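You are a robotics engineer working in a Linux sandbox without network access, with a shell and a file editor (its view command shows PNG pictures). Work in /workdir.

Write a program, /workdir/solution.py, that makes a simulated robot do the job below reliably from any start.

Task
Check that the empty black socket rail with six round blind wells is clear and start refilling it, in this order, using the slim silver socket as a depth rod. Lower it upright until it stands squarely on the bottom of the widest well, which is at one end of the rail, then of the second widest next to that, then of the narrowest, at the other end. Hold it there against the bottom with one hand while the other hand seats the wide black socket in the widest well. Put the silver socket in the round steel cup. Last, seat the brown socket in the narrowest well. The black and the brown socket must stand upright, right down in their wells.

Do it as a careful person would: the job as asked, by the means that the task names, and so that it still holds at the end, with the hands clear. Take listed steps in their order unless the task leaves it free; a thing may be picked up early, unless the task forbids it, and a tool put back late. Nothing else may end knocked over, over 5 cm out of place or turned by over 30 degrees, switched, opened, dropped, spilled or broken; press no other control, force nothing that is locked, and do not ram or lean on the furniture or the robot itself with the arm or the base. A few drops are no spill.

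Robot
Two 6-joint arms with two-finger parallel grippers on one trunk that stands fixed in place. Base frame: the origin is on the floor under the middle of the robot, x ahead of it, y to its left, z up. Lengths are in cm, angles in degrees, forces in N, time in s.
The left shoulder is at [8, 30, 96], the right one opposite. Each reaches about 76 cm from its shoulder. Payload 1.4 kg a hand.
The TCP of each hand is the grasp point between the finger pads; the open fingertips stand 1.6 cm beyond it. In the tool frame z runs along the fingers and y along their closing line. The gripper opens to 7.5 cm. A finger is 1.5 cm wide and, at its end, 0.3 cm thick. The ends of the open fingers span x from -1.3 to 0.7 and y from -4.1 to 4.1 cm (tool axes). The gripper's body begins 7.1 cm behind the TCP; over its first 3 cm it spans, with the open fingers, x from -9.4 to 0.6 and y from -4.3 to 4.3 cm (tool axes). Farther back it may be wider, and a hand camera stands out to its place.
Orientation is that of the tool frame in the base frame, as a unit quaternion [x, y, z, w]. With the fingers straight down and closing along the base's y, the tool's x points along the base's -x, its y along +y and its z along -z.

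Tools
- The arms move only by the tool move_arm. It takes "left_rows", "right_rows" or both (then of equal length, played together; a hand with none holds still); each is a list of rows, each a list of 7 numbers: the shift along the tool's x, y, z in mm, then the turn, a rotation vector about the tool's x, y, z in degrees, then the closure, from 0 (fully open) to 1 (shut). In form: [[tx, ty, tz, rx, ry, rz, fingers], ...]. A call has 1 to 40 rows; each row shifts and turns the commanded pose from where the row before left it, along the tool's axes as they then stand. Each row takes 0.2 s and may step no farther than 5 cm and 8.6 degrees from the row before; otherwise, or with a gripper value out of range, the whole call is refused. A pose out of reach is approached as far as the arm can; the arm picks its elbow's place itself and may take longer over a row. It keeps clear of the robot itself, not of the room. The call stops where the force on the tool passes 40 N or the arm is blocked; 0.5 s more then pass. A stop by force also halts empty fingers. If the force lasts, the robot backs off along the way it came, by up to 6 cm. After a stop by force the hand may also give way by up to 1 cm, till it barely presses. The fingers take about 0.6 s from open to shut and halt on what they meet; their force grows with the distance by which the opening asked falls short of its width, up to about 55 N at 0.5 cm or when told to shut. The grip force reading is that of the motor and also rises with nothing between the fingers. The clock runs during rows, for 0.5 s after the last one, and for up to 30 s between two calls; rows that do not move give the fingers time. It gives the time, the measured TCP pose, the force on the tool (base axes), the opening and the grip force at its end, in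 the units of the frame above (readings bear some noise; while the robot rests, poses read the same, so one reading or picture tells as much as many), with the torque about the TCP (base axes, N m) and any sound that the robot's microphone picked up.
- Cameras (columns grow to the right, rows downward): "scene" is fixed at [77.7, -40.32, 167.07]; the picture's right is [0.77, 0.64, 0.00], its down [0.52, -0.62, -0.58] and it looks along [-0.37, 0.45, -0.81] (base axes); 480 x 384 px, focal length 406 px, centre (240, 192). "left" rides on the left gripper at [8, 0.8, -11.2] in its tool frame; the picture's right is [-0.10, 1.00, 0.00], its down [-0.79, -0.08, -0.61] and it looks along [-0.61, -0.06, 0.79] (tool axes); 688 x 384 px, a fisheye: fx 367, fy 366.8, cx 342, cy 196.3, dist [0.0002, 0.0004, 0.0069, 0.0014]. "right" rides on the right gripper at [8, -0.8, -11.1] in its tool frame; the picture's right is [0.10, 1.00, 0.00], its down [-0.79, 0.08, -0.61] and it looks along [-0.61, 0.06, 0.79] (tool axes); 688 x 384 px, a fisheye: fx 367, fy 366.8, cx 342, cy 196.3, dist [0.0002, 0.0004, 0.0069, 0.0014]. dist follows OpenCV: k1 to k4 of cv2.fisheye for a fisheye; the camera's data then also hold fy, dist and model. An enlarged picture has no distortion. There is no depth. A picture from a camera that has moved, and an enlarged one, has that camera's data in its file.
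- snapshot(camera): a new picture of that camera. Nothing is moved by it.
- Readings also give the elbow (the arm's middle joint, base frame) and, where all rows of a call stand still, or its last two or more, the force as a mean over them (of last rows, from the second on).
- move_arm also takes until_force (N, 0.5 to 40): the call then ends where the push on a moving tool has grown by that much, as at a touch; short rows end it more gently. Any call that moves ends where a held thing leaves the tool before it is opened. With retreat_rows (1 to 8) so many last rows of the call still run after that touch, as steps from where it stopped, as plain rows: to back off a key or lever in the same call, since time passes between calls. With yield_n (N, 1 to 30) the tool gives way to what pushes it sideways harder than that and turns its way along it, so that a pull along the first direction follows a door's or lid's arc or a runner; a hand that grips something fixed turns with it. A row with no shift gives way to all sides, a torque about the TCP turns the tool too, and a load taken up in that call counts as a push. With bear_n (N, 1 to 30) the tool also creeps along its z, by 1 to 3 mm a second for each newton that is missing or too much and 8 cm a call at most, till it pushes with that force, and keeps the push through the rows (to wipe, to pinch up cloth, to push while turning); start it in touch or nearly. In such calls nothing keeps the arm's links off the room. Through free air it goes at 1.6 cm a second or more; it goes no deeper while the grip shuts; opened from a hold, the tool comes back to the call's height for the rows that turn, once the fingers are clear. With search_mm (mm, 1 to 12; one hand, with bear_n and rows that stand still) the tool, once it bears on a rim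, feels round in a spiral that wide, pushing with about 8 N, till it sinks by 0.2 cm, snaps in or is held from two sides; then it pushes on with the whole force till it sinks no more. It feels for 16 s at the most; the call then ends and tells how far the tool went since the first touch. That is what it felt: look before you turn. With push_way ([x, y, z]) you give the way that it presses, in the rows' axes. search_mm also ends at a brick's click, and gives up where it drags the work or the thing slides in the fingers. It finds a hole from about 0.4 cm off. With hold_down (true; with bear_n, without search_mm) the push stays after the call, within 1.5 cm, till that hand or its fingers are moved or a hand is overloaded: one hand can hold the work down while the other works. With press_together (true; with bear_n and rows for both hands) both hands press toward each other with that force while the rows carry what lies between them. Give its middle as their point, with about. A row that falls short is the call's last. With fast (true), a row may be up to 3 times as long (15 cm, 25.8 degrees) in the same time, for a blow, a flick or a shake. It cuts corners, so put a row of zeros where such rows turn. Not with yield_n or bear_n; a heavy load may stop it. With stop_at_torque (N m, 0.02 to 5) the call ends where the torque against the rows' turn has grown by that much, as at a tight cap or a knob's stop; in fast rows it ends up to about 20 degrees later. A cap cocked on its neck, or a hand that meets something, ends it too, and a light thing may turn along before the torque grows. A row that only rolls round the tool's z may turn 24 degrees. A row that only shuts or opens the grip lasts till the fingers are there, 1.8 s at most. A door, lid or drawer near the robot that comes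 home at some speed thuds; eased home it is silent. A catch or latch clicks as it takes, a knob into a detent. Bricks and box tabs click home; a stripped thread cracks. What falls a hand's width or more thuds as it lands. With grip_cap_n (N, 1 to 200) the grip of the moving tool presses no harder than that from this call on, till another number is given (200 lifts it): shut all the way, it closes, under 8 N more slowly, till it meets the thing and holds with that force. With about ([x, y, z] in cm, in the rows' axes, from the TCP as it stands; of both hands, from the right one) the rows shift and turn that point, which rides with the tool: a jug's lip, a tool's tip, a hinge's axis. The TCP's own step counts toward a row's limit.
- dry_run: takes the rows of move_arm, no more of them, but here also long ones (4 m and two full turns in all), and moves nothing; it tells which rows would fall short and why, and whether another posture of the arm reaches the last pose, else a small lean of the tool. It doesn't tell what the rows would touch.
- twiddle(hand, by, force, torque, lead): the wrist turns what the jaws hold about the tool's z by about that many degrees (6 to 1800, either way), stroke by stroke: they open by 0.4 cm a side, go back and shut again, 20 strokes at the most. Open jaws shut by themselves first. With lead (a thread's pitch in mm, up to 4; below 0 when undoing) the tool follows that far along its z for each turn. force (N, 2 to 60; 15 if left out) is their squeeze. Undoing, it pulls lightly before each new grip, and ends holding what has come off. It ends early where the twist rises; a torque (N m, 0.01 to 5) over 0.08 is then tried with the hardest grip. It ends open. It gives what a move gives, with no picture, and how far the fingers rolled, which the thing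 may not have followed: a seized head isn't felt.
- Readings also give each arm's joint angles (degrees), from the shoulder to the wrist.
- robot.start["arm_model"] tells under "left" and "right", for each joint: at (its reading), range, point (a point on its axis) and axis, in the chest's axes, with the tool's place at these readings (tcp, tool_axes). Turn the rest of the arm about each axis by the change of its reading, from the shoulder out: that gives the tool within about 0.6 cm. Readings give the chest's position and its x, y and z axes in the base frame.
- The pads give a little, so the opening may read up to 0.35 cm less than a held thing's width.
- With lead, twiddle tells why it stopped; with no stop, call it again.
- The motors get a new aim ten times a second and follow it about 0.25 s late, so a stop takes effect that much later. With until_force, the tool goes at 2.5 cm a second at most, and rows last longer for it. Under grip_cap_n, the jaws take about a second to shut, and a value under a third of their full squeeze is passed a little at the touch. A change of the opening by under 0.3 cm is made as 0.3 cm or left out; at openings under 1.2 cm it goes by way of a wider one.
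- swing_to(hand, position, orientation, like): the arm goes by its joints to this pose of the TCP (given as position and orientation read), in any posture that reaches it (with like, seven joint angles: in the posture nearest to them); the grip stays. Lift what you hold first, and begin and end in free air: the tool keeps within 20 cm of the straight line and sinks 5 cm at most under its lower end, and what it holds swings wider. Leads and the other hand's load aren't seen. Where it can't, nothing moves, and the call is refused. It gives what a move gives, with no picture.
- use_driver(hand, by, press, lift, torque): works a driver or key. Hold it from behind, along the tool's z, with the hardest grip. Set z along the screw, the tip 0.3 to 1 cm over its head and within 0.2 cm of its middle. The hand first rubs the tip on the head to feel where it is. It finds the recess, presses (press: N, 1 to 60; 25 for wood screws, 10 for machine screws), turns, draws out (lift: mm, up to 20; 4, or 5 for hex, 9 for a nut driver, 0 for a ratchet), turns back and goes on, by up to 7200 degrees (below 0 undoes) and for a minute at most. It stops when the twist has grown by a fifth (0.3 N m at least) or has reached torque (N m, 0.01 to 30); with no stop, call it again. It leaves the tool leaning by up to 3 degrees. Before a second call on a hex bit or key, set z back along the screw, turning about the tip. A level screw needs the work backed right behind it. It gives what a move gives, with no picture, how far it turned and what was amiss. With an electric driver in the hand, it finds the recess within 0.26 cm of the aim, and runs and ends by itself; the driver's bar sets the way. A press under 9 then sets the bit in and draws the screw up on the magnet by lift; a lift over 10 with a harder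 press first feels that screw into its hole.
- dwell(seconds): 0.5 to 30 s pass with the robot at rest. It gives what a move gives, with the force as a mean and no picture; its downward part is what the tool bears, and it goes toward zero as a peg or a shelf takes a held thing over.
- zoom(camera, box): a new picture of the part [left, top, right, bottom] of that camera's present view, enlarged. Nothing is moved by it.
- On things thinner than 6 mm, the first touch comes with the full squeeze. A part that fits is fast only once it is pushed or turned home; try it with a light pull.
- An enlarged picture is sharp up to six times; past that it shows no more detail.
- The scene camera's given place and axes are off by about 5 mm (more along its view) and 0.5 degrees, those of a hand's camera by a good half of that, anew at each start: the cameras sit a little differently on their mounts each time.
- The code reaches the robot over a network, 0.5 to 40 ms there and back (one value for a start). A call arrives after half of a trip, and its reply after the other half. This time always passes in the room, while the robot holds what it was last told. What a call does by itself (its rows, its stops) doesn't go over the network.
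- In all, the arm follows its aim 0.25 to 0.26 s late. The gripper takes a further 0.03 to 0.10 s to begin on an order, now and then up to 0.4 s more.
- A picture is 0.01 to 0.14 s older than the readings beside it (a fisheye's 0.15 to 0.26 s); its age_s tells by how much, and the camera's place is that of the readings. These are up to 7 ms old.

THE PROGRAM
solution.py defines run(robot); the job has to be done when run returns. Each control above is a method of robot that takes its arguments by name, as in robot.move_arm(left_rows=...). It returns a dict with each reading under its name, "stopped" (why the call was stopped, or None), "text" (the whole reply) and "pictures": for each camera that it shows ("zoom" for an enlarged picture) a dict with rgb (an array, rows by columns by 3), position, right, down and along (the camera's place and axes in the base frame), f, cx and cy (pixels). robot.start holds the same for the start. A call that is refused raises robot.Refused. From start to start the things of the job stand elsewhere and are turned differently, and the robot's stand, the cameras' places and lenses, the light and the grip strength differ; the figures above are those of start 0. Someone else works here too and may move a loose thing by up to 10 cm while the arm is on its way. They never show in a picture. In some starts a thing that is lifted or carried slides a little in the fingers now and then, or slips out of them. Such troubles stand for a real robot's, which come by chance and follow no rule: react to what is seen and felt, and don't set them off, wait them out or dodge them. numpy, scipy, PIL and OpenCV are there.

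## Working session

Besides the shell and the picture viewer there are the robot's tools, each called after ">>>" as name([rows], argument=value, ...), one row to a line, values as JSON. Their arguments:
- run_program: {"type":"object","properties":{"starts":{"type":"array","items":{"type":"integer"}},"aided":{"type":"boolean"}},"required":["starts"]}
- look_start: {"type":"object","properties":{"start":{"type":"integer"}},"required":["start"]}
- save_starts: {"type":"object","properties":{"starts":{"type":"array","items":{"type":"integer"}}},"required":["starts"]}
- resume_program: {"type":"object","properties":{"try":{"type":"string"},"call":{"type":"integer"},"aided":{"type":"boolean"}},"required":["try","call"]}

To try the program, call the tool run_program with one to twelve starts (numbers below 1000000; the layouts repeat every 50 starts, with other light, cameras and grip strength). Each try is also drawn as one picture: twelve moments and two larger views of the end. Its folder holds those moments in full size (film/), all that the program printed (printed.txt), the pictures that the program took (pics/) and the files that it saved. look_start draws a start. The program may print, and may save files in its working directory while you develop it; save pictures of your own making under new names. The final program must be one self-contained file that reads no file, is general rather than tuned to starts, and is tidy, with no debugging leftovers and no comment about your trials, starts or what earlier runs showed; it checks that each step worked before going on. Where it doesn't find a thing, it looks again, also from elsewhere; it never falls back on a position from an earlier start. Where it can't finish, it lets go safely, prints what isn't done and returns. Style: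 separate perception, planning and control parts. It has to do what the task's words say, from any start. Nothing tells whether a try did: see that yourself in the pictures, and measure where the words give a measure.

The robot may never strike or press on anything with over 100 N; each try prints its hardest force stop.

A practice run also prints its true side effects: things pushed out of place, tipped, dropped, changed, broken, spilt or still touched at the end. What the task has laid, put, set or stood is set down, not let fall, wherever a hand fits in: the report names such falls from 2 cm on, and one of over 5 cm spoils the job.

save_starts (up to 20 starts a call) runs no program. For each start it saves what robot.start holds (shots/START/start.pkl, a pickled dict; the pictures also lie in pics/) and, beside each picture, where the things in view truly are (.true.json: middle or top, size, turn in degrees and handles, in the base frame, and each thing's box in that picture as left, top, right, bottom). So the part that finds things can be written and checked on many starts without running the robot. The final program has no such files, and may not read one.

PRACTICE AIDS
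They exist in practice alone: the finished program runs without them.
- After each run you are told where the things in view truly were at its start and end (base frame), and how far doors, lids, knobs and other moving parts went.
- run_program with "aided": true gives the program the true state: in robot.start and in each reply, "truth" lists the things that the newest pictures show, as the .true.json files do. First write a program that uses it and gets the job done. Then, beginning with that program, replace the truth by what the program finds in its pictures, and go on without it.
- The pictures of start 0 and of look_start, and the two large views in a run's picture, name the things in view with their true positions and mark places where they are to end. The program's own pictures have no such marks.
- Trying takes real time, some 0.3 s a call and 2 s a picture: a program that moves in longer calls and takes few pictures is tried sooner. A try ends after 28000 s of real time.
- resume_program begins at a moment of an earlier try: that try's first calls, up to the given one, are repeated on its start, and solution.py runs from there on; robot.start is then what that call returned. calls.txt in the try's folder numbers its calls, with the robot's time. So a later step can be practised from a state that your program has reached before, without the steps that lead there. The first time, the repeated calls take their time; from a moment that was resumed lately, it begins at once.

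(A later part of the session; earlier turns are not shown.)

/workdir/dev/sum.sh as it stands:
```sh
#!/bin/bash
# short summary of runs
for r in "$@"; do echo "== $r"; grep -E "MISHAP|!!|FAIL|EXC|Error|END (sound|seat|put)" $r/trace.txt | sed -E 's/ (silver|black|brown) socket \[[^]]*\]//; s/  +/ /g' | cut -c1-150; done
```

```bash
cd /workdir; ls; ls runs | tail -15; wc -l src/*.py; cat dev/build.sh; bash dev/sum.sh runs/035* | head -80
```

```text
dev
pics
runs
shots
solution.py
src
start0
034_start223
034_start231
034_start237
035_start202
035_start203
035_start204
035_start205
035_start206
035_start207
035_start208
035_start209
035_start210
035_start211
035_start212
035_start213
   31 src/00_head.py
   97 src/10_geometry.py
  173 src/20_shapes.py
  275 src/30_view.py
   59 src/40_camera.py
  295 src/50_plan.py
  142 src/60_arm.py
  364 src/70_hand.py
  191 src/80_job.py
 1627 total
#!/bin/bash
cd /workdir; cat src/*.py > dev/prog.py
if [ "$1" = final ]; then cp dev/prog.py solution.py; else cat dev/prog.py dev/trace.py $1 > solution.py; fi
python3 -c "import ast;ast.parse(open('solution.py').read())" && wc -l dev/prog.py
== runs/035_start202
 60 END sound left t=71.1 1 rel [8.05 0.26 0.4 ] silver [8.05 0.26 0.4 ] 1 
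 97 END sound left t=109.3 0 rel [ 4.39 -0.01 0.4 ] silver [ 4.39 -0.01 0.4 ] 0 
174 END sound right t=199.9 1 rel [-8.46 -0.15 0.4 ] silver [-8.46 -0.15 0.4 ] 1 
 179 sight l black sc 0.39 sh 0.44 ppc 88 tipz 92.69 d [0. 0. 0.] [0. 0. 0.] err [-0.82 0.04 -0.62] [-0.3 2.1 0.6] FAIL
179 END pick left t=208.8 0 rel [-8.46 -0.15 0.4 ] silver [-8.46 -0.15 0.4 ] 0 EXC
MISHAP 179 Mishap: the black socket is not where it was.
247 END seat left t=309.6 0 rel [ 7.99 -0.24 0.4 ] silver [-8.42 -0.01 0.4 ] 0 
278 END put_in_cup right t=349.8 0 rel [-31.5 -12.64 0.3 ] silver [-31.5 -12.64 0.3 ] 0 
339 END seat right t=412.6 0 rel [-8.34 0.04 0.4 ] silver [-31.5 -12.64 0.3 ] 0 
== runs/035_start203
 65 END sound left t=70.8 0 rel [ 8.18 -0.36 0.4 ] silver [ 8.18 -0.36 0.4 ] 0 
100 END sound left t=107.3 1 rel [ 4.33 -0.5 0.4 ] silver [ 4.33 -0.5 0.4 ] 1 
185 END sound right t=207.4 1 rel [-8.56 0.02 0.4 ] silver [-8.56 0.02 0.4 ] 1 
292 END seat left t=320.4 0 rel [8.06 0.18 0.4 ] silver [-8.49 0.15 0.4 ] 0 
324 END put_in_cup right t=363.1 0 rel [-27.23 -12.16 0.3 ] silver [-27.23 -12.16 0.3 ] 0 
381 END seat right t=421.9 0 rel [-8.52 -0.14 0.4 ] silver [-27.18 -12.74 0.3 ] 0 
== runs/035_start204
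 68 END sound left t=79.6 1 rel [ 8.16 -0.14 0.4 ] silver [ 8.16 -0.14 0.4 ] 1 
102 END sound left t=116.8 0 rel [ 4.27 -0.19 0.4 ] silver [ 4.27 -0.19 0.4 ] 0 
186 END sound right t=220.6 1 rel [-8.51 -0.06 0.4 ] silver [-8.51 -0.06 0.4 ] 1 
275 END seat left t=314.3 0 rel [7.88 0.16 0.4 ] silver [-8.73 -0.08 0.4 ] 1 
310 END put_in_cup right t=360.4 0 rel [-27.37 -11.19 0.3 ] silver [-27.37 -11.19 0.3 ] 0 
370 END seat right t=423.9 0 rel [-8.42 -0.01 0.4 ] silver [-27.15 -11.17 0.3 ] 0 
== runs/035_start205
 71 END sound left t=80.7 0 rel [8.24 0.14 0.4 ] silver [8.24 0.14 0.4 ] 0 
101 END sound left t=111.3 0 rel [4.34 0.08 0.4 ] silver [4.34 0.08 0.4 ] 0 
179 END sound right t=211.2 0 rel [-8.5 -0.29 0.4 ] silver [-8.5 -0.29 0.4 ] 0 
234 END seat left t=270.8 0 rel [8.01 0.12 0.4 ] silver [-8.41 -0.24 0.4 ] 0 
271 END put_in_cup right t=317.3 0 rel [ -8.7 -22.92 0.3 ] silver [ -8.7 -22.92 0.3 ] 0 
326 END seat right t=376.2 0 rel [-8.47 0.07 0.4 ] silver [ -8.7 -22.92 0.3 ] 0 
== runs/035_start206
 62 END sound left t=74.9 0 rel [ 8.2 -0. 0.4] silver [ 8.2 -0. 0.4] 0 
 95 END sound left t=109.0 0 rel [ 4.23 -0.33 0.4 ] silver [ 4.23 -0.33 0.4 ] 0 
170 END sound right t=198.0 0 rel [-8.47 0.07 0.4 ] silver [-8.47 0.07 0.4 ] 0 
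216 END seat left t=246.7 0 rel [7.88 0.16 0.4 ] silver [-8.37 -0.1 0.4 ] 1 
250 END put_in_cup right t=289.8 0 rel [-20.34 -17.98 0.3 ] silver [-20.34 -17.98 0.3 ] 0 
303 END seat right t=344.2 0 rel [-8.65 -0.03 0.4 ] silver [-20.34 -17.98 0.3 ] 0 
== runs/035_start207
 64 END sound left t=74.2 0 rel [8.05 0.26 0.4 ] silver [8.05 0.26 0.4 ] 0 
102 END sound left t=114.7 1 rel [ 4.4 -0.23 0.4 ] silver [ 4.4 -0.23 0.4 ] 1 
183 END sound right t=232.9 0 rel [-8.15 -0.09 0.4 ] silver [-8.15 -0.09 0.4 ] 0 
246 END seat left t=299.7 0 rel [8.11 0.09 0.4 ] silver [-8.3 0.03 0.4 ] 0 
282 END put_in_cup right t=346.4 0 rel [-13.5 -23.74 0.3 ] silver [-13.5 -23.74 0.3 ] 0 
342 END seat right t=410.8 0 rel [-8.54 0.23 0.4 ] silver [-13.28 -23.73 0.3 ] 0 
== runs/035_start208
 62 END sound left t=72.0 0 rel [ 8.11 -0.05 0.4 ] silver [ 8.11 -0.05 0.4 ] 0 
 98 END sound left t=109.5 1 rel [4.24 0.25 0.4 ] silver [4.24 0.25 0.4 ] 1 
183 END sound right t=229.1 1 rel [-8.34 0.04 0.4 ] silver [-8.34 0.04 0.4 ] 1 
271 END seat left t=318.7 0 rel [ 7.98 -0.01 0.4 ] silver [-8.2 0. 0.4] 0 
298 END put_in_cup right t=354.3 0 rel [-12.78 -21.47 0.3 ] silver [-12.78 -21.47 0.3 ] 0 
350 END seat right t=408.9 0 rel [-8.34 0.04 0.4 ] silver [-12.74 -21.33 0.3 ] 0 
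== runs/035_start209
 68 END sound left t=74.9 1 rel [8.01 0.12 0.4 ] silver [8.01 0.12 0.4 ] 1 
 99 END sound left t=106.6 0 rel [ 4.18 -0.24 0.4 ] silver [ 4.18 -0.24 0.4 ] 0 
174 END sound right t=193.1 0 rel [-8.51 -0.06 0.4 ] silver [-8.51 -0.06 0.4 ] 0 
229 END seat left t=250.0 0 rel [8.1 0.17 0.4 ] silver [-8.46 -0.15 0.4 ] 1 
260 END put_in_cup right t=288.8 0 rel [-25.06 -7.19 0.3 ] silver [-25.06 -7.19 0.3 ] 0 
314 END seat right t=342.6 0 rel [-8.47 0.07 0.4 ] silver [-25.06 -7.19 0.3 ] 0 
== runs/035_start210
 74 END sound left t=85.2 0 rel [ 8.16 -0.14 0.4 ] silver [ 8.16 -0.14 0.4 ] 0 
110 END sound left t=122.7 0 rel [ 4.27 -0.19 0.4 ] silver [ 4.27 -0.19 0.4 ] 0 
190 END sound right t=216.7 1 rel [-8.27 -0.27 0.4 ] silver [-8.27 -0.27 0.4 ] 1 
251 END seat left t=282.5 0 rel [8.15 0.09 0.4 ] silver [-8.36 -0.32 0.4 ] 1 
284 END put_in_cup right t=323.8 0 rel [-17.71 -12.53 0.3 ] silver [-17.71 -12.53 0.3 ] 0 
334 END seat right t=377.3 0 rel [-8.51 -0.06 0.4 ] silver [-17.62 -12.48 0.3 ] 0 
== runs/035_start211
 69 END sound left t=75.8 0 rel [ 8.25 -0.09 0.4 ] silver [ 8.25 -0.09 0.4 ] 0 
104 END sound left t=112.5 0 rel [4.34 0.08 0.4 ] silver [4.34 0.08 0.4 ] 0 
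183 END sound right t=208.9 0 rel [-8.46 -0.15 0.4 ] silver [-8.46 -0.15 0.4 ] 0 
241 END seat left t=271.4 0 rel [7.93 0.07 0.4 ] silver [-8.46 -0.15 0.4 ] 0 
280 END put_in_cup right t=319.8 0 rel [-12.81 -16.4 0.3 ] silver [-12.81 -16.4 0.3 ] 0 
 286 sight r brown sc 0.07 sh 1.00 ppc 79 tipz 93.68 d [0. 0. 0.] [0. 0. 0.] err [-1.44 -0.04 0.12] [ 1.2 -0.4 4. ] FAIL
286 END pick right t=329.4 0 rel [-12.81 -16.4 0.3 ] silver [-12.81 -16.4 0.3 ] 0 EXC
MISHAP 286 Mishap: the brown socket is not where it was.
357 END seat right t=405.8 0 rel [-8.57 0.25 0.4 ] silver [-12.68 -16.44 0.3 ] 0 
== runs/035_start212
 70 END sound left t=81.1 0 rel [ 8.21 -0.22 0.4 ] silver [ 8.21 -0.22 0.4 ] 0 
107 END sound left t=121.1 0 rel [ 4.37 -0.37 0.4 ] silver [ 4.37 -0.37 0.4 ] 0 
182 END sound right t=212.7 1 rel [-8.46 -0.15 0.4 ] silver [-8.46 -0.15 0.4 ] 1 
```

>>> run_program(starts=[264,265,266,267,268,269,270,271,272,273,274,275], aided=true)

```text
start 264: the program ran to its end; ended at 393 s after 337 calls; force stops 0; side effects: none; picture: runs/036_start264/film.png
truly, at the start (base frame, cm): deep socket middle [50.3, -1.1, 88.5], turned -146.0 degrees; 21 mm well of the 14 to 21 mm rail top [67.0, 6.9, 86.4], turned -120.0 degrees; 19 mm well of the 14 to 21 mm rail top [65.2, 3.8, 86.4], turned -120.0 degrees; 14 mm well of the 14 to 21 mm rail top [58.8, -7.3, 86.4], turned -120.0 degrees; impact socket middle [64.1, 15.4, 87.5], turned 28.0 degrees; steel parts cup middle [58.2, -32.4, 88.5], turned -40.0 degrees; wrench socket middle [63.4, -18.7, 88.0], turned -61.0 degrees; angle iron middle [44.5, -36.3, 87.5], turned -90.0 degrees; box of staples middle [46.5, 36.0, 87.7], turned -80.0 degrees; wire wheel eye shield middle [48.4, 44.5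, 107.3], turned to -0.0 degrees (shut 0.0, open 70.0); wire wheel middle [58.0, 44.5, 98.5], turned to 0.0 degrees (shut 0.0, open 360.0); tape measure middle [58.9, -46.8, 89.5], turned -50.0 degrees; grinder switch middle [51.1, 56.0, 89.6], turned to -0.0 degrees (shut 0.0, open 50.0); socket rail middle [63.0, 0.0, 87.1], turned -120.0 degrees; grinding wheel middle [58.0, 67.5, 98.5], turned to 0.0 degrees (shut 0.0, open 360.0)
truly, at the end (base frame, cm): deep socket middle [58.5, -32.5, 88.8], turned -177.0 degrees; 21 mm well of the 14 to 21 mm rail top [66.9, 6.8, 86.4], turned -120.0 degrees; 19 mm well of the 14 to 21 mm rail top [65.0, 3.6, 86.4], turned -120.0 degrees; 14 mm well of the 14 to 21 mm rail top [58.7, -7.5, 86.4], turned -120.0 degrees; impact socket middle [66.7, 6.8, 87.9], turned 19.0 degrees; steel parts cup middle [58.2, -32.4, 88.5], turned -40.0 degrees; wrench socket middle [58.5, -7.5, 88.4], turned -48.0 degrees; angle iron middle [44.5, -36.3, 87.5], turned -90.0 degrees; box of staples middle [46.5, 36.0, 87.7], turned -80.0 degrees; wire wheel eye shield middle [48.4, 44.5, 107.3], turned to -0.0 degrees (shut 0.0, open 70.0); wire wheel middle [58.0, 44.5, 98.5], turned to 0.0 degrees (shut 0.0, open 360.0); tape measure middle [58.9, -46.8, 89.5], turned -50.0 degrees; grinder switch middle [51.1, 56.0, 89.6], turned to -0.0 degrees (shut 0.0, open 50.0)
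truly, parts that move: wire wheel eye shield turns from 0 (shut) to 70 (open) degrees: -0 at the start, -0 to -0 on the way, -0 at the end; wire wheel turns from 0 (shut) to 360 (open) degrees: 0 at the start, 0 to 0 on the way, 0 at the end; grinder switch turns from 0 (shut) to 50 (open) degrees: -0 at the start, -0 to -0 on the way, -0 at the end; grinding wheel turns from 0 (shut) to 360 (open) degrees: 0 at the start, 0 to 0 on the way, 0 at the end

start 265: the program ran to its end; ended at 368 s after 317 calls; force stops 0; side effects: none; picture: runs/036_start265/film.png
truly, at the start (base frame, cm): deep socket middle [53.0, 12.4, 88.5], turned 47.0 degrees; 21 mm well of the 14 to 21 mm rail top [62.0, 6.9, 86.4], turned -120.0 degrees; 19 mm well of the 14 to 21 mm rail top [60.2, 3.8, 86.4], turned -120.0 degrees; 14 mm well of the 14 to 21 mm rail top [53.8, -7.3, 86.4], turned -120.0 degrees; impact socket middle [43.5, 16.2, 87.5], turned -10.0 degrees; steel parts cup middle [66.5, -20.5, 88.5], turned -148.0 degrees; wrench socket middle [42.8, -12.2, 88.0], turned -168.0 degrees; angle iron middle [39.5, -36.3, 87.5], turned -90.0 degrees; box of staples middle [41.5, 36.0, 87.7], turned -80.0 degrees; wire wheel eye shield middle [43.4, 44.5, 107.3], turned to -0.0 degrees (shut 0.0, open 70.0); wire wheel middle [53.0, 44.5, 98.5], turned to 0.0 degrees (shut 0.0, open 360.0); tape measure middle [53.9, -46.8, 89.5], turned -50.0 degrees; grinder switch middle [46.1, 56.0, 89.6], turned to -0.0 degrees (shut 0.0, open 50.0); socket rail middle [58.0, 0.0, 87.1], turned -120.0 degrees; grinding wheel middle [53.0, 67.5, 98.5], turned to 0.0 degrees (shut 0.0, open 360.0)
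truly, at the end (base frame, cm): deep socket middle [66.5, -20.8, 88.8], turned 11.0 degrees; 21 mm well of the 14 to 21 mm rail top [62.1, 6.8, 86.4], turned -121.0 degrees; 19 mm well of the 14 to 21 mm rail top [60.3, 3.7, 86.4], turned -121.0 degrees; 14 mm well of the 14 to 21 mm rail top [53.8, -7.4, 86.4], turned -121.0 degrees; impact socket middle [62.2, 6.6, 87.9], turned -14.0 degrees; steel parts cup middle [66.5, -20.5, 88.5], turned -148.0 degrees; wrench socket middle [53.6, -7.4, 88.4], turned -169.0 degrees; angle iron middle [39.5, -36.3, 87.5], turned -90.0 degrees; wire wheel eye shield middle [43.4, 44.5, 107.3], turned to -0.0 degrees (shut 0.0, open 70.0); box of staples middle [41.5, 36.0, 87.7], turned -80.0 degrees; wire wheel middle [53.0, 44.5, 98.5], turned to 0.0 degrees (shut 0.0, open 360.0); tape measure middle [53.9, -46.8, 89.5], turned -50.0 degrees; grinder switch middle [46.1, 56.0, 89.6], turned to -0.0 degrees (shut 0.0, open 50.0); socket rail middle [58.1, -0.1, 87.1], turned -121.0 degrees
truly, parts that move: wire wheel eye shield turns from 0 (shut) to 70 (open) degrees: -0 at the start, -0 to -0 on the way, -0 at the end; wire wheel turns from 0 (shut) to 360 (open) degrees: 0 at the start, 0 to 0 on the way, 0 at the end; grinder switch turns from 0 (shut) to 50 (open) degrees: -0 at the start, -0 to -0 on the way, -0 at the end; grinding wheel turns from 0 (shut) to 360 (open) degrees: 0 at the start, 0 to 0 on the way, 0 at the end

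start 266: the program ran to its end; ended at 436 s after 354 calls; force stops 0; side effects: none; picture: runs/036_start266/film.png
truly, at the start (base frame, cm): deep socket middle [43.7, 6.9, 88.5], turned 130.0 degrees; 21 mm well of the 14 to 21 mm rail top [62.0, 16.9, 86.4], turned -120.0 degrees; 19 mm well of the 14 to 21 mm rail top [60.2, 13.8, 86.4], turned -120.0 degrees; 14 mm well of the 14 to 21 mm rail top [53.8, 2.7, 86.4], turned -120.0 degrees; impact socket middle [39.9, 20.9, 87.5], turned -161.0 degrees; steel parts cup middle [63.6, -18.2, 88.5], turned 49.0 degrees; wrench socket middle [61.4, -6.6, 88.0], turned 57.0 degrees; angle iron middle [39.5, -26.3, 87.5], turned -90.0 degrees; box of staples middle [41.5, 46.0, 87.7], turned -80.0 degrees; tape measure middle [53.9, -36.8, 89.5], turned -50.0 degrees; socket rail middle [58.0, 10.0, 87.1], turned -120.0 degrees; wire wheel middle [53.0, 54.5, 98.5], turned to 0.0 degrees (shut 0.0, open 360.0); grinder switch middle [46.1, 66.0, 89.6], turned to -0.0 degrees (shut 0.0, open 50.0); bench grinder cord middle [80.1, 46.2, 90.0]
truly, at the end (base frame, cm): deep socket middle [63.6, -18.3, 88.8], turned 95.0 degrees; 21 mm well of the 14 to 21 mm rail top [62.0, 17.1, 86.4], turned -120.0 degrees; 19 mm well of the 14 to 21 mm rail top [60.2, 13.9, 86.4], turned -120.0 degrees; 14 mm well of the 14 to 21 mm rail top [53.9, 2.8, 86.4], turned -120.0 degrees; impact socket middle [61.9, 17.1, 87.9], turned -163.0 degrees; steel parts cup middle [63.6, -18.2, 88.5], turned 49.0 degrees; wrench socket middle [53.8, 2.8, 88.4], turned 70.0 degrees; angle iron middle [39.5, -26.3, 87.5], turned -90.0 degrees; box of staples middle [41.5, 46.0, 87.7], turned -80.0 degrees; wire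 wheel eye shield middle [43.4, 54.5, 107.3], turned to -0.0 degrees (shut 0.0, open 70.0); tape measure middle [53.9, -36.8, 89.5], turned -50.0 degrees; wire wheel middle [53.0, 54.5, 98.5], turned to 0.0 degrees (shut 0.0, open 360.0); socket rail middle [58.0, 10.1, 87.1], turned -120.0 degrees; grinder switch middle [46.1, 66.0, 89.6], turned to -0.0 degrees (shut 0.0, open 50.0)
truly, parts that move: wire wheel turns from 0 (shut) to 360 (open) degrees: 0 at the start, 0 to 0 on the way, 0 at the end; grinder switch turns from 0 (shut) to 50 (open) degrees: -0 at the start, -0 to -0 on the way, -0 at the end; wire wheel eye shield turns from 0 (shut) to 70 (open) degrees: -0 at the start, -0 to -0 on the way, -0 at the end
194 Mishap: the black socket is not where it was.

start 267: the program ran to its end; ended at 393 s after 340 calls; force stops 0; side effects: none; picture: runs/036_start267/film.png
truly, at the start (base frame, cm): deep socket middle [47.0, -13.1, 88.5], turned -118.0 degrees; 21 mm well of the 14 to 21 mm rail top [67.0, 1.9, 86.4], turned -120.0 degrees; 19 mm well of the 14 to 21 mm rail top [65.2, -1.2, 86.4], turned -120.0 degrees; 14 mm well of the 14 to 21 mm rail top [58.8, -12.3, 86.4], turned -120.0 degrees; impact socket middle [58.6, 8.3, 87.5], turned -163.0 degrees; steel parts cup middle [67.2, -22.7, 88.5], turned 0.0 degrees; wrench socket middle [50.2, -28.6, 88.0], turned 53.0 degrees; angle iron middle [44.5, -41.3, 87.5], turned -90.0 degrees; box of staples middle [46.5, 31.0, 87.7], turned -80.0 degrees; tape measure middle [58.9, -51.8, 89.5], turned -50.0 degrees; grinder switch middle [51.1, 51.0, 89.6], turned to -0.0 degrees (shut 0.0, open 50.0); wire wheel middle [58.0, 39.5, 98.5], turned to 0.0 degrees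 (shut 0.0, open 360.0); socket rail middle [63.0, -5.0, 87.1], turned -120.0 degrees; grinding wheel middle [58.0, 62.5, 98.5], turned to 0.0 degrees (shut 0.0, open 360.0)
truly, at the end (base frame, cm): deep socket middle [67.2, -22.9, 88.8], turned -90.0 degrees; 21 mm well of the 14 to 21 mm rail top [67.0, 1.6, 86.4], turned -121.0 degrees; 19 mm well of the 14 to 21 mm rail top [65.2, -1.5, 86.4], turned -121.0 degrees; 14 mm well of the 14 to 21 mm rail top [58.6, -12.5, 86.4], turned -121.0 degrees; impact socket middle [67.0, 1.5, 87.9], turned -167.0 degrees; steel parts cup middle [67.2, -22.7, 88.5], turned -1.0 degrees; wrench socket middle [58.4, -12.6, 88.4], turned 69.0 degrees; wire wheel eye shield middle [48.4, 39.5, 107.3], turned to -0.0 degrees (shut 0.0, open 70.0); box of staples middle [46.5, 31.0, 87.7], turned -80.0 degrees; angle iron middle [44.5, -41.3, 87.5], turned -90.0 degrees; wire wheel middle [58.0, 39.5, 98.5], turned to 0.0 degrees (shut 0.0, open 360.0); grinder switch middle [51.1, 51.0, 89.6], turned to -0.0 degrees (shut 0.0, open 50.0); tape measure middle [58.9, -51.8, 89.5], turned -50.0 degrees; grinding wheel middle [58.0, 62.5, 98.5], turned to 0.0 degrees (shut 0.0, open 360.0); socket rail middle [62.9, -5.2, 87.1], turned -121.0 degrees
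truly, parts that move: grinder switch turns from 0 (shut) to 50 (open) degrees: -0 at the start, -0 to -0 on the way, -0 at the end; wire wheel turns from 0 (shut) to 360 (open) degrees: 0 at the start, 0 to 0 on the way, 0 at the end; grinding wheel turns from 0 (shut) to 360 (open) degrees: 0 at the start, 0 to 0 on the way, 0 at the end; wire wheel eye shield turns from 0 (shut) to 70 (open) degrees: -0 at the start, -0 to -0 on the way, -0 at the end

start 268: the program ran to its end; ended at 504 s after 430 calls; force stops 4, the hardest at 40 N; side effects: none; picture: runs/036_start268/film.png
truly, at the start (base frame, cm): deep socket middle [40.4, 7.6, 88.5], turned -58.0 degrees; 21 mm well of the 14 to 21 mm rail top [62.0, 6.9, 86.4], turned -120.0 degrees; 19 mm well of the 14 to 21 mm rail top [60.2, 3.8, 86.4], turned -120.0 degrees; 14 mm well of the 14 to 21 mm rail top [53.8, -7.3, 86.4], turned -120.0 degrees; impact socket middle [60.9, 18.7, 87.5], turned -82.0 degrees; steel parts cup middle [62.2, -28.2, 88.5], turned 101.0 degrees; wrench socket middle [44.1, -7.9, 88.0], turned -107.0 degrees; angle iron middle [39.5, -36.3, 87.5], turned -90.0 degrees; box of staples middle [41.5, 36.0, 87.7], turned -80.0 degrees; wire wheel eye shield middle [43.4, 44.5, 107.3], turned to -0.0 degrees (shut 0.0, open 70.0); wire wheel middle [53.0, 44.5, 98.5], turned to 0.0 degrees (shut 0.0, open 360.0); tape measure middle [53.9, -46.8, 89.5], turned -50.0 degrees; grinder switch middle [46.1, 56.0, 89.6], turned to -0.0 degrees (shut 0.0, open 50.0); socket rail middle [58.0, 0.0, 87.1], turned -120.0 degrees
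truly, at the end (base frame, cm): deep socket middle [62.1, -28.4, 88.8], turned -98.0 degrees; 21 mm well of the 14 to 21 mm rail top [62.3, 6.9, 86.4], turned -121.0 degrees; 19 mm well of the 14 to 21 mm rail top [60.4, 3.8, 86.4], turned -121.0 degrees; 14 mm well of the 14 to 21 mm rail top [53.8, -7.3, 86.4], turned -121.0 degrees; impact socket middle [62.1, 6.8, 87.9], turned -93.0 degrees; steel parts cup middle [62.2, -28.2, 88.5], turned 101.0 degrees; wrench socket middle [53.8, -7.2, 88.4], turned -112.0 degrees; wire wheel eye shield middle [43.4, 44.5, 107.3], turned to -0.0 degrees (shut 0.0, open 70.0); angle iron middle [39.5, -36.3, 87.5], turned -90.0 degrees; box of staples middle [41.5, 36.0, 87.7], turned -80.0 degrees; wire wheel middle [53.0, 44.5, 98.5], turned to 0.0 degrees (shut 0.0, open 360.0); tape measure middle [53.9, -46.8, 89.5], turned -50.0 degrees; grinder switch middle [46.1, 56.0, 89.6], turned to -0.0 degrees (shut 0.0, open 50.0); socket rail middle [58.2, 0.0, 87.1], turned -121.0 degrees
truly, parts that move: wire wheel eye shield turns from 0 (shut) to 70 (open) degrees: -0 at the start, -0 to -0 on the way, -0 at the end; wire wheel turns from 0 (shut) to 360 (open) degrees: 0 at the start, 0 to 0 on the way, 0 at the end; grinder switch turns from 0 (shut) to 50 (open) degrees: -0 at the start, -0 to -0 on the way, -0 at the end
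45 Mishap: the left arm stopped: stopped in row 4 (left hand): the force on the tool passed its limit at 40 N (the readings are from after the stop); the commanded pose is now the measured one.
47 Mishap: the left arm stopped: stopped in row 3 (left hand): the force on the tool passed its limit at 40 N (the readings are from after the stop); the commanded pose is now the measured one.
50 Mishap: the left arm stopped: stopped in row 2 (left hand): the force on the tool passed its limit at 40 N (the readings are from after the stop); the commanded pose is now the measured one.
52 Mishap: the left arm stopped: stopped in row 5 (left hand): the force on the tool passed its limit at 40 N (the readings are from after the stop); the commanded pose is now the measured one.
133 Mishap: the silver socket does not stand squarely on the bottom of the well.

start 269: the program ran to its end; ended at 406 s after 334 calls; force stops 0; side effects: none; picture: runs/036_start269/film.png
truly, at the start (base frame, cm): deep socket middle [47.4, 3.4, 88.5], turned 156.0 degrees; 21 mm well of the 14 to 21 mm rail top [67.0, 6.9, 86.4], turned -120.0 degrees; 19 mm well of the 14 to 21 mm rail top [65.2, 3.8, 86.4], turned -120.0 degrees; 14 mm well of the 14 to 21 mm rail top [58.8, -7.3, 86.4], turned -120.0 degrees; impact socket middle [68.2, 16.5, 87.5], turned -162.0 degrees; steel parts cup middle [72.0, -18.5, 88.5], turned -168.0 degrees; wrench socket middle [51.5, -22.8, 88.0], turned 53.0 degrees; angle iron middle [44.5, -36.3, 87.5], turned -90.0 degrees; box of staples middle [46.5, 36.0, 87.7], turned -80.0 degrees; wire wheel eye shield middle [48.4, 44.5, 107.3], turned to -0.0 degrees (shut 0.0, open 70.0); wire wheel middle [58.0, 44.5, 98.5], turned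 to 0.0 degrees (shut 0.0, open 360.0); tape measure middle [58.9, -46.8, 89.5], turned -50.0 degrees; grinder switch middle [51.1, 56.0, 89.6], turned to -0.0 degrees (shut 0.0, open 50.0); socket rail middle [63.0, 0.0, 87.1], turned -120.0 degrees
truly, at the end (base frame, cm): deep socket middle [72.1, -18.6, 88.8], turned 46.0 degrees; 21 mm well of the 14 to 21 mm rail top [67.1, 6.5, 86.4], turned -121.0 degrees; 19 mm well of the 14 to 21 mm rail top [65.2, 3.4, 86.4], turned -121.0 degrees; 14 mm well of the 14 to 21 mm rail top [58.6, -7.6, 86.4], turned -121.0 degrees; impact socket middle [67.2, 6.5, 87.9], turned -173.0 degrees; steel parts cup middle [72.0, -18.5, 88.5], turned -168.0 degrees; wrench socket middle [58.4, -7.6, 88.4], turned 66.0 degrees; angle iron middle [44.5, -36.3, 87.5], turned -90.0 degrees; wire wheel eye shield middle [48.4, 44.5, 107.3], turned to -0.0 degrees (shut 0.0, open 70.0); box of staples middle [46.5, 36.0, 87.7], turned -80.0 degrees; wire wheel middle [58.0, 44.5, 98.5], turned to 0.0 degrees (shut 0.0, open 360.0); grinder switch middle [51.1, 56.0, 89.6], turned to -0.0 degrees (shut 0.0, open 50.0); tape measure middle [58.9, -46.8, 89.5], turned -50.0 degrees
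truly, parts that move: wire wheel eye shield turns from 0 (shut) to 70 (open) degrees: -0 at the start, -0 to -0 on the way, -0 at the end; wire wheel turns from 0 (shut) to 360 (open) degrees: 0 at the start, 0 to 0 on the way, 0 at the end; grinder switch turns from 0 (shut) to 50 (open) degrees: -0 at the start, -0 to -0 on the way, -0 at the end; grinding wheel eye shield turns from 0 (shut) to 70 (open) degrees: -0 at the start, -0 to -0 on the way, -0 at the end

start 270: the program ran to its end; ended at 423 s after 369 calls; force stops 0; side effects: none; picture: runs/036_start270/film.png
truly, at the start (base frame, cm): deep socket middle [52.0, 3.3, 88.5], turned -19.0 degrees; 21 mm well of the 14 to 21 mm rail top [67.0, 11.9, 86.4], turned -120.0 degrees; 19 mm well of the 14 to 21 mm rail top [65.2, 8.8, 86.4], turned -120.0 degrees; 14 mm well of the 14 to 21 mm rail top [58.8, -2.3, 86.4], turned -120.0 degrees; impact socket middle [66.2, 22.7, 87.5], turned -38.0 degrees; steel parts cup middle [59.5, -25.2, 88.5], turned -113.0 degrees; wrench socket middle [49.9, -17.1, 88.0], turned -131.0 degrees; angle iron middle [44.5, -31.3, 87.5], turned -90.0 degrees; box of staples middle [46.5, 41.0, 87.7], turned -80.0 degrees; tape measure middle [58.9, -41.8, 89.5], turned -50.0 degrees; wire wheel eye shield middle [48.4, 49.5, 107.3], turned to -0.0 degrees (shut 0.0, open 70.0); wire wheel middle [58.0, 49.5, 98.5], turned to 0.0 degrees (shut 0.0, open 360.0); grinder switch middle [51.1, 61.0, 89.6], turned to -0.0 degrees (shut 0.0, open 50.0); socket rail middle [63.0, 5.0, 87.1], turned -120.0 degrees
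truly, at the end (base frame, cm): deep socket middle [59.7, -25.3, 88.8], turned -51.0 degrees; 21 mm well of the 14 to 21 mm rail top [67.1, 11.7, 86.4], turned -121.0 degrees; 19 mm well of the 14 to 21 mm rail top [65.2, 8.6, 86.4], turned -121.0 degrees; 14 mm well of the 14 to 21 mm rail top [58.7, -2.5, 86.4], turned -121.0 degrees; impact socket middle [67.1, 11.6, 87.9], turned -50.0 degrees; steel parts cup middle [59.5, -25.2, 88.5], turned -113.0 degrees; wrench socket middle [58.5, -2.5, 88.4], turned -120.0 degrees; angle iron middle [44.5, -31.3, 87.5], turned -90.0 degrees; box of staples middle [46.5, 41.0, 87.7], turned -80.0 degrees; wire wheel eye shield middle [48.4, 49.5, 107.3], turned to -0.0 degrees (shut 0.0, open 70.0); tape measure middle [58.9, -41.8, 89.5], turned -50.0 degrees; wire wheel middle [58.0, 49.5, 98.5], turned to 0.0 degrees (shut 0.0, open 360.0); grinder switch middle [51.1, 61.0, 89.6], turned to -0.0 degrees (shut 0.0, open 50.0)
truly, parts that move: wire wheel eye shield turns from 0 (shut) to 70 (open) degrees: -0 at the start, -0 to -0 on the way, -0 at the end; wire wheel turns from 0 (shut) to 360 (open) degrees: 0 at the start, 0 to 0 on the way, 0 at the end; grinder switch turns from 0 (shut) to 50 (open) degrees: -0 at the start, -0 to -0 on the way, -0 at the end

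start 271: the program ran to its end; ended at 391 s after 340 calls; force stops 0; side effects: none; picture: runs/036_start271/film.png
truly, at the start (base frame, cm): deep socket middle [40.3, -2.4, 88.5], turned 123.0 degrees; 21 mm well of the 14 to 21 mm rail top [62.0, 6.9, 86.4], turned -120.0 degrees; 19 mm well of the 14 to 21 mm rail top [60.2, 3.8, 86.4], turned -120.0 degrees; 14 mm well of the 14 to 21 mm rail top [53.8, -7.3, 86.4], turned -120.0 degrees; impact socket middle [52.3, 13.1, 87.5], turned -111.0 degrees; steel parts cup middle [67.0, -29.5, 88.5], turned -17.0 degrees; wrench socket middle [46.8, -18.6, 88.0], turned 85.0 degrees; angle iron middle [39.5, -36.3, 87.5], turned -90.0 degrees; box of staples middle [41.5, 36.0, 87.7], turned -80.0 degrees; wire wheel eye shield middle [43.4, 44.5, 107.3], turned to -0.0 degrees (shut 0.0, open 70.0); tape measure middle [53.9, -46.8, 89.5], turned -50.0 degrees; wire wheel middle [53.0, 44.5, 98.5], turned to 0.0 degrees (shut 0.0, open 360.0); grinder switch middle [46.1, 56.0, 89.6], turned to -0.0 degrees (shut 0.0, open 50.0); socket rail middle [58.0, 0.0, 87.1], turned -120.0 degrees
truly, at the end (base frame, cm): deep socket middle [67.6, -29.5, 88.8], turned 99.0 degrees; 21 mm well of the 14 to 21 mm rail top [62.0, 6.9, 86.4], turned -120.0 degrees; 19 mm well of the 14 to 21 mm rail top [60.1, 3.8, 86.4], turned -120.0 degrees; 14 mm well of the 14 to 21 mm rail top [53.7, -7.3, 86.4], turned -120.0 degrees; impact socket middle [61.9, 7.1, 87.9], turned -113.0 degrees; steel parts cup middle [67.0, -29.5, 88.5], turned -17.0 degrees; wrench socket middle [53.7, -7.4, 88.4], turned 94.0 degrees; angle iron middle [39.5, -36.3, 87.5], turned -90.0 degrees; box of staples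 middle [41.5, 36.0, 87.7], turned -80.0 degrees; wire wheel eye shield middle [43.4, 44.5, 107.3], turned to -0.0 degrees (shut 0.0, open 70.0); wire wheel middle [53.0, 44.5, 98.5], turned to 0.0 degrees (shut 0.0, open 360.0); tape measure middle [53.9, -46.8, 89.5], turned -50.0 degrees; grinder switch middle [46.1, 56.0, 89.6], turned to -0.0 degrees (shut 0.0, open 50.0); socket rail middle [58.0, 0.0, 87.1], turned -120.0 degrees
truly, parts that move: wire wheel eye shield turns from 0 (shut) to 70 (open) degrees: -0 at the start, -0 to -0 on the way, -0 at the end; wire wheel turns from 0 (shut) to 360 (open) degrees: 0 at the start, 0 to 0 on the way, 0 at the end; grinder switch turns from 0 (shut) to 50 (open) degrees: -0 at the start, -0 to -0 on the way, -0 at the end

start 272: the program ran to its end; ended at 398 s after 346 calls; force stops 0; side effects: none; picture: runs/036_start272/film.png
truly, at the start (base frame, cm): deep socket middle [46.4, 15.6, 88.5], turned 46.0 degrees; 21 mm well of the 14 to 21 mm rail top [62.0, 11.9, 86.4], turned -120.0 degrees; 19 mm well of the 14 to 21 mm rail top [60.2, 8.8, 86.4], turned -120.0 degrees; 14 mm well of the 14 to 21 mm rail top [53.8, -2.3, 86.4], turned -120.0 degrees; impact socket middle [40.3, 19.5, 87.5], turned 154.0 degrees; steel parts cup middle [60.6, -14.0, 88.5], turned 146.0 degrees; wrench socket middle [47.8, 3.7, 88.0], turned 118.0 degrees; angle iron middle [39.5, -31.3, 87.5], turned -90.0 degrees; box of staples middle [41.5, 41.0, 87.7], turned -80.0 degrees; wire wheel middle [53.0, 49.5, 98.5], turned to 0.0 degrees (shut 0.0, open 360.0); tape measure middle [53.9, -41.8, 89.5], turned -50.0 degrees; socket rail middle [58.0, 5.0, 87.1], turned -120.0 degrees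; grinder switch middle [46.1, 61.0, 89.6], turned to -0.0 degrees (shut 0.0, open 50.0); bench grinder cord middle [80.1, 41.2, 90.0]
truly, at the end (base frame, cm): deep socket middle [60.6, -14.0, 88.8], turned 12.0 degrees; 21 mm well of the 14 to 21 mm rail top [62.1, 11.9, 86.4], turned -120.0 degrees; 19 mm well of the 14 to 21 mm rail top [60.3, 8.7, 86.4], turned -120.0 degrees; 14 mm well of the 14 to 21 mm rail top [53.8, -2.4, 86.4], turned -120.0 degrees; impact socket middle [62.2, 11.8, 87.9], turned 153.0 degrees; steel parts cup middle [60.6, -14.0, 88.5], turned 146.0 degrees; wrench socket middle [53.7, -2.4, 88.4], turned 108.0 degrees; angle iron middle [39.5, -31.3, 87.5], turned -90.0 degrees; box of staples middle [41.5, 41.0, 87.7], turned -80.0 degrees; wire wheel eye shield middle [43.4, 49.5, 107.3], turned to -0.0 degrees (shut 0.0, open 70.0); wire wheel middle [53.0, 49.5, 98.5], turned to 0.0 degrees (shut 0.0, open 360.0); tape measure middle [53.9, -41.8, 89.5], turned -50.0 degrees; grinder switch middle [46.1, 61.0, 89.6], turned to -0.0 degrees (shut 0.0, open 50.0); socket rail middle [58.1, 5.0, 87.1], turned -120.0 degrees
truly, parts that move: wire wheel turns from 0 (shut) to 360 (open) degrees: 0 at the start, 0 to 0 on the way, 0 at the end; grinder switch turns from 0 (shut) to 50 (open) degrees: -0 at the start, -0 to -0 on the way, -0 at the end; grinding wheel eye shield turns from 0 (shut) to 70 (open) degrees: -0 at the start, -0 to -0 on the way, -0 at the end; grinding wheel turns from 0 (shut) to 360 (open) degrees: 0 at the start, 0 to 0 on the way, 0 at the end; wire wheel eye shield turns from 0 (shut) to 70 (open) degrees: -0 at the start, -0 to -0 on the way, -0 at the end

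start 273: the program ran to its end; ended at 462 s after 383 calls; force stops 0; side effects: none; picture: runs/036_start273/film.png
truly, at the start (base frame, cm): deep socket middle [45.5, 0.7, 88.5], turned 171.0 degrees; 21 mm well of the 14 to 21 mm rail top [67.0, 6.9, 86.4], turned -120.0 degrees; 19 mm well of the 14 to 21 mm rail top [65.2, 3.8, 86.4], turned -120.0 degrees; 14 mm well of the 14 to 21 mm rail top [58.8, -7.3, 86.4], turned -120.0 degrees; impact socket middle [43.4, 23.4, 87.5], turned 79.0 degrees; steel parts cup middle [71.2, -19.1, 88.5], turned 48.0 degrees; wrench socket middle [49.1, -10.1, 88.0], turned -97.0 degrees; angle iron middle [44.5, -36.3, 87.5], turned -90.0 degrees; box of staples middle [46.5, 36.0, 87.7], turned -80.0 degrees; wire wheel eye shield middle [48.4, 44.5, 107.3], turned to -0.0 degrees (shut 0.0, open 70.0); wire wheel middle [58.0, 44.5, 98.5], turned to 0.0 degrees (shut 0.0, open 360.0); tape measure middle [58.9, -46.8, 89.5], turned -50.0 degrees; grinder switch middle [51.1, 56.0, 89.6], turned to -0.0 degrees (shut 0.0, open 50.0); socket rail middle [63.0, 0.0, 87.1], turned -120.0 degrees; grinding wheel middle [58.0, 67.5, 98.5], turned to 0.0 degrees (shut 0.0, open 360.0)
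truly, at the end (base frame, cm): deep socket middle [70.9, -19.1, 88.8], turned 146.0 degrees; 21 mm well of the 14 to 21 mm rail top [67.1, 7.0, 86.4], turned -120.0 degrees; 19 mm well of the 14 to 21 mm rail top [65.3, 3.8, 86.4], turned -120.0 degrees; 14 mm well of the 14 to 21 mm rail top [58.8, -7.2, 86.4], turned -120.0 degrees; impact socket middle [67.1, 6.8, 87.9], turned 41.0 degrees; steel parts cup middle [71.2, -19.1, 88.5], turned 48.0 degrees; wrench socket middle [58.9, -7.2, 88.4], turned -98.0 degrees; angle iron middle [44.5, -36.3, 87.5], turned -90.0 degrees; box of staples middle [46.5, 36.0, 87.7], turned -80.0 degrees; wire wheel eye shield middle [48.4, 44.5, 107.3], turned to -0.0 degrees (shut 0.0, open 70.0); wire wheel middle [58.0, 44.5, 98.5], turned to 0.0 degrees (shut 0.0, open 360.0); tape measure middle [58.9, -46.8, 89.5], turned -50.0 degrees; grinder switch middle [51.1, 56.0, 89.6], turned to -0.0 degrees (shut 0.0, open 50.0)
truly, parts that move: wire wheel eye shield turns from 0 (shut) to 70 (open) degrees: -0 at the start, -0 to -0 on the way, -0 at the end; wire wheel turns from 0 (shut) to 360 (open) degrees: 0 at the start, 0 to 0 on the way, 0 at the end; grinder switch turns from 0 (shut) to 50 (open) degrees: -0 at the start, -0 to -0 on the way, -0 at the end; grinding wheel turns from 0 (shut) to 360 (open) degrees: 0 at the start, 0 to 0 on the way, 0 at the end
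207 Mishap: the black socket is not where it was.

start 274: the program ran to its end; ended at 446 s after 362 calls; force stops 0; side effects: none; picture: runs/036_start274/film.png
truly, at the start (base frame, cm): deep socket middle [43.3, -1.8, 88.5], turned 33.0 degrees; 21 mm well of the 14 to 21 mm rail top [67.0, 11.9, 86.4], turned -120.0 degrees; 19 mm well of the 14 to 21 mm rail top [65.2, 8.8, 86.4], turned -120.0 degrees; 14 mm well of the 14 to 21 mm rail top [58.8, -2.3, 86.4], turned -120.0 degrees; impact socket middle [49.9, 23.2, 87.5], turned 88.0 degrees; steel parts cup middle [71.6, -19.5, 88.5], turned 152.0 degrees; wrench socket middle [65.7, -8.7, 88.0], turned 34.0 degrees; angle iron middle [44.5, -31.3, 87.5], turned -90.0 degrees; box of staples middle [46.5, 41.0, 87.7], turned -80.0 degrees; tape measure middle [58.9, -41.8, 89.5], turned -50.0 degrees; wire wheel eye shield middle [48.4, 49.5, 107.3], turned to -0.0 degrees (shut 0.0, open 70.0); wire wheel middle [58.0, 49.5, 98.5], turned to 0.0 degrees (shut 0.0, open 360.0); grinder switch middle [51.1, 61.0, 89.6], turned to -0.0 degrees (shut 0.0, open 50.0); socket rail middle [63.0, 5.0, 87.1], turned -120.0 degrees
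truly, at the end (base frame, cm): deep socket middle [71.6, -19.6, 88.8], turned 10.0 degrees; 21 mm well of the 14 to 21 mm rail top [66.9, 11.8, 86.4], turned -120.0 degrees; 19 mm well of the 14 to 21 mm rail top [65.1, 8.6, 86.4], turned -120.0 degrees; 14 mm well of the 14 to 21 mm rail top [58.7, -2.5, 86.4], turned -120.0 degrees; impact socket middle [66.8, 11.7, 87.9], turned 82.0 degrees; steel parts cup middle [71.6, -19.5, 88.5], turned 153.0 degrees; wrench socket middle [58.9, -2.4, 88.4], turned 42.0 degrees; angle iron middle [44.5, -31.3, 87.5], turned -90.0 degrees; box of staples middle [46.5, 41.0, 87.7], turned -80.0 degrees; wire wheel eye shield middle [48.4, 49.5, 107.3], turned to -0.0 degrees (shut 0.0, open 70.0); wire wheel middle [58.0, 49.5, 98.5], turned to 0.0 degrees (shut 0.0, open 360.0); tape measure middle [58.9, -41.8, 89.5], turned -50.0 degrees; grinder switch middle [51.1, 61.0, 89.6], turned to -0.0 degrees (shut 0.0, open 50.0)
truly, parts that move: wire wheel eye shield turns from 0 (shut) to 70 (open) degrees: -0 at the start, -0 to -0 on the way, -0 at the end; wire wheel turns from 0 (shut) to 360 (open) degrees: 0 at the start, 0 to 0 on the way, 0 at the end; grinder switch turns from 0 (shut) to 50 (open) degrees: -0 at the start, -0 to -0 on the way, -0 at the end; grinding wheel eye shield turns from 0 (shut) to 70 (open) degrees: -0 at the start, -0 to -0 on the way, -0 at the end
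187 Mishap: the black socket is not where it was.

start 275: the program ran to its end; ended at 362 s after 318 calls; force stops 0; side effects: none; picture: runs/036_start275/film.png
truly, at the start (base frame, cm): deep socket middle [40.1, 4.6, 88.5], turned -165.0 degrees; 21 mm well of the 14 to 21 mm rail top [57.0, 11.9, 86.4], turned -120.0 degrees; 19 mm well of the 14 to 21 mm rail top [55.2, 8.8, 86.4], turned -120.0 degrees; 14 mm well of the 14 to 21 mm rail top [48.8, -2.3, 86.4], turned -120.0 degrees; impact socket middle [34.4, 21.3, 87.5], turned 49.0 degrees; steel parts cup middle [59.2, -20.0, 88.5], turned -54.0 degrees; wrench socket middle [45.0, -20.7, 88.0], turned -18.0 degrees; angle iron middle [34.5, -31.3, 87.5], turned -90.0 degrees; box of staples middle [36.5, 41.0, 87.7], turned -80.0 degrees; tape measure middle [48.9, -41.8, 89.5], turned -50.0 degrees; wire wheel middle [48.0, 49.5, 98.5], turned to 0.0 degrees (shut 0.0, open 360.0); wire wheel eye shield middle [38.4, 49.5, 107.3], turned to -0.0 degrees (shut 0.0, open 70.0); socket rail middle [53.0, 5.0, 87.1], turned -120.0 degrees; ratchet strap middle [76.4, -31.9, 89.5], turned -60.0 degrees; bench grinder cord middle [75.1, 41.2, 90.0]; club hammer middle [70.3, -46.9, 87.9], turned 177.0 degrees
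truly, at the end (base frame, cm): deep socket middle [59.1, -20.2, 88.8], turned 158.0 degrees; 21 mm well of the 14 to 21 mm rail top [57.0, 11.9, 86.4], turned -120.0 degrees; 19 mm well of the 14 to 21 mm rail top [55.2, 8.7, 86.4], turned -120.0 degrees; 14 mm well of the 14 to 21 mm rail top [48.8, -2.4, 86.4], turned -120.0 degrees; impact socket middle [57.0, 11.7, 87.9], turned 44.0 degrees; steel parts cup middle [59.2, -20.0, 88.5], turned -54.0 degrees; wrench socket middle [48.7, -2.5, 88.4], turned 0.0 degrees; angle iron middle [34.5, -31.3, 87.5], turned -90.0 degrees; box of staples middle [36.5, 41.0, 87.7], turned -80.0 degrees; wire wheel eye shield middle [38.4, 49.5, 107.3], turned to -0.0 degrees (shut 0.0, open 70.0); tape measure middle [48.9, -41.8, 89.5], turned -50.0 degrees; wire wheel middle [48.0, 49.5, 98.5], turned to 0.0 degrees (shut 0.0, open 360.0); socket rail middle [53.0, 4.9, 87.1], turned -120.0 degrees; grinding wheel eye shield middle [38.4, 72.5, 107.3], turned to -0.0 degrees (shut 0.0, open 70.0)
truly, parts that move: wire wheel turns from 0 (shut) to 360 (open) degrees: 0 at the start, 0 to 0 on the way, 0 at the end; wire wheel eye shield turns from 0 (shut) to 70 (open) degrees: -0 at the start, -0 to -0 on the way, -0 at the end; grinding wheel eye shield turns from 0 (shut) to 70 (open) degrees: -0 at the start, -0 to -0 on the way, -0 at the end
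```

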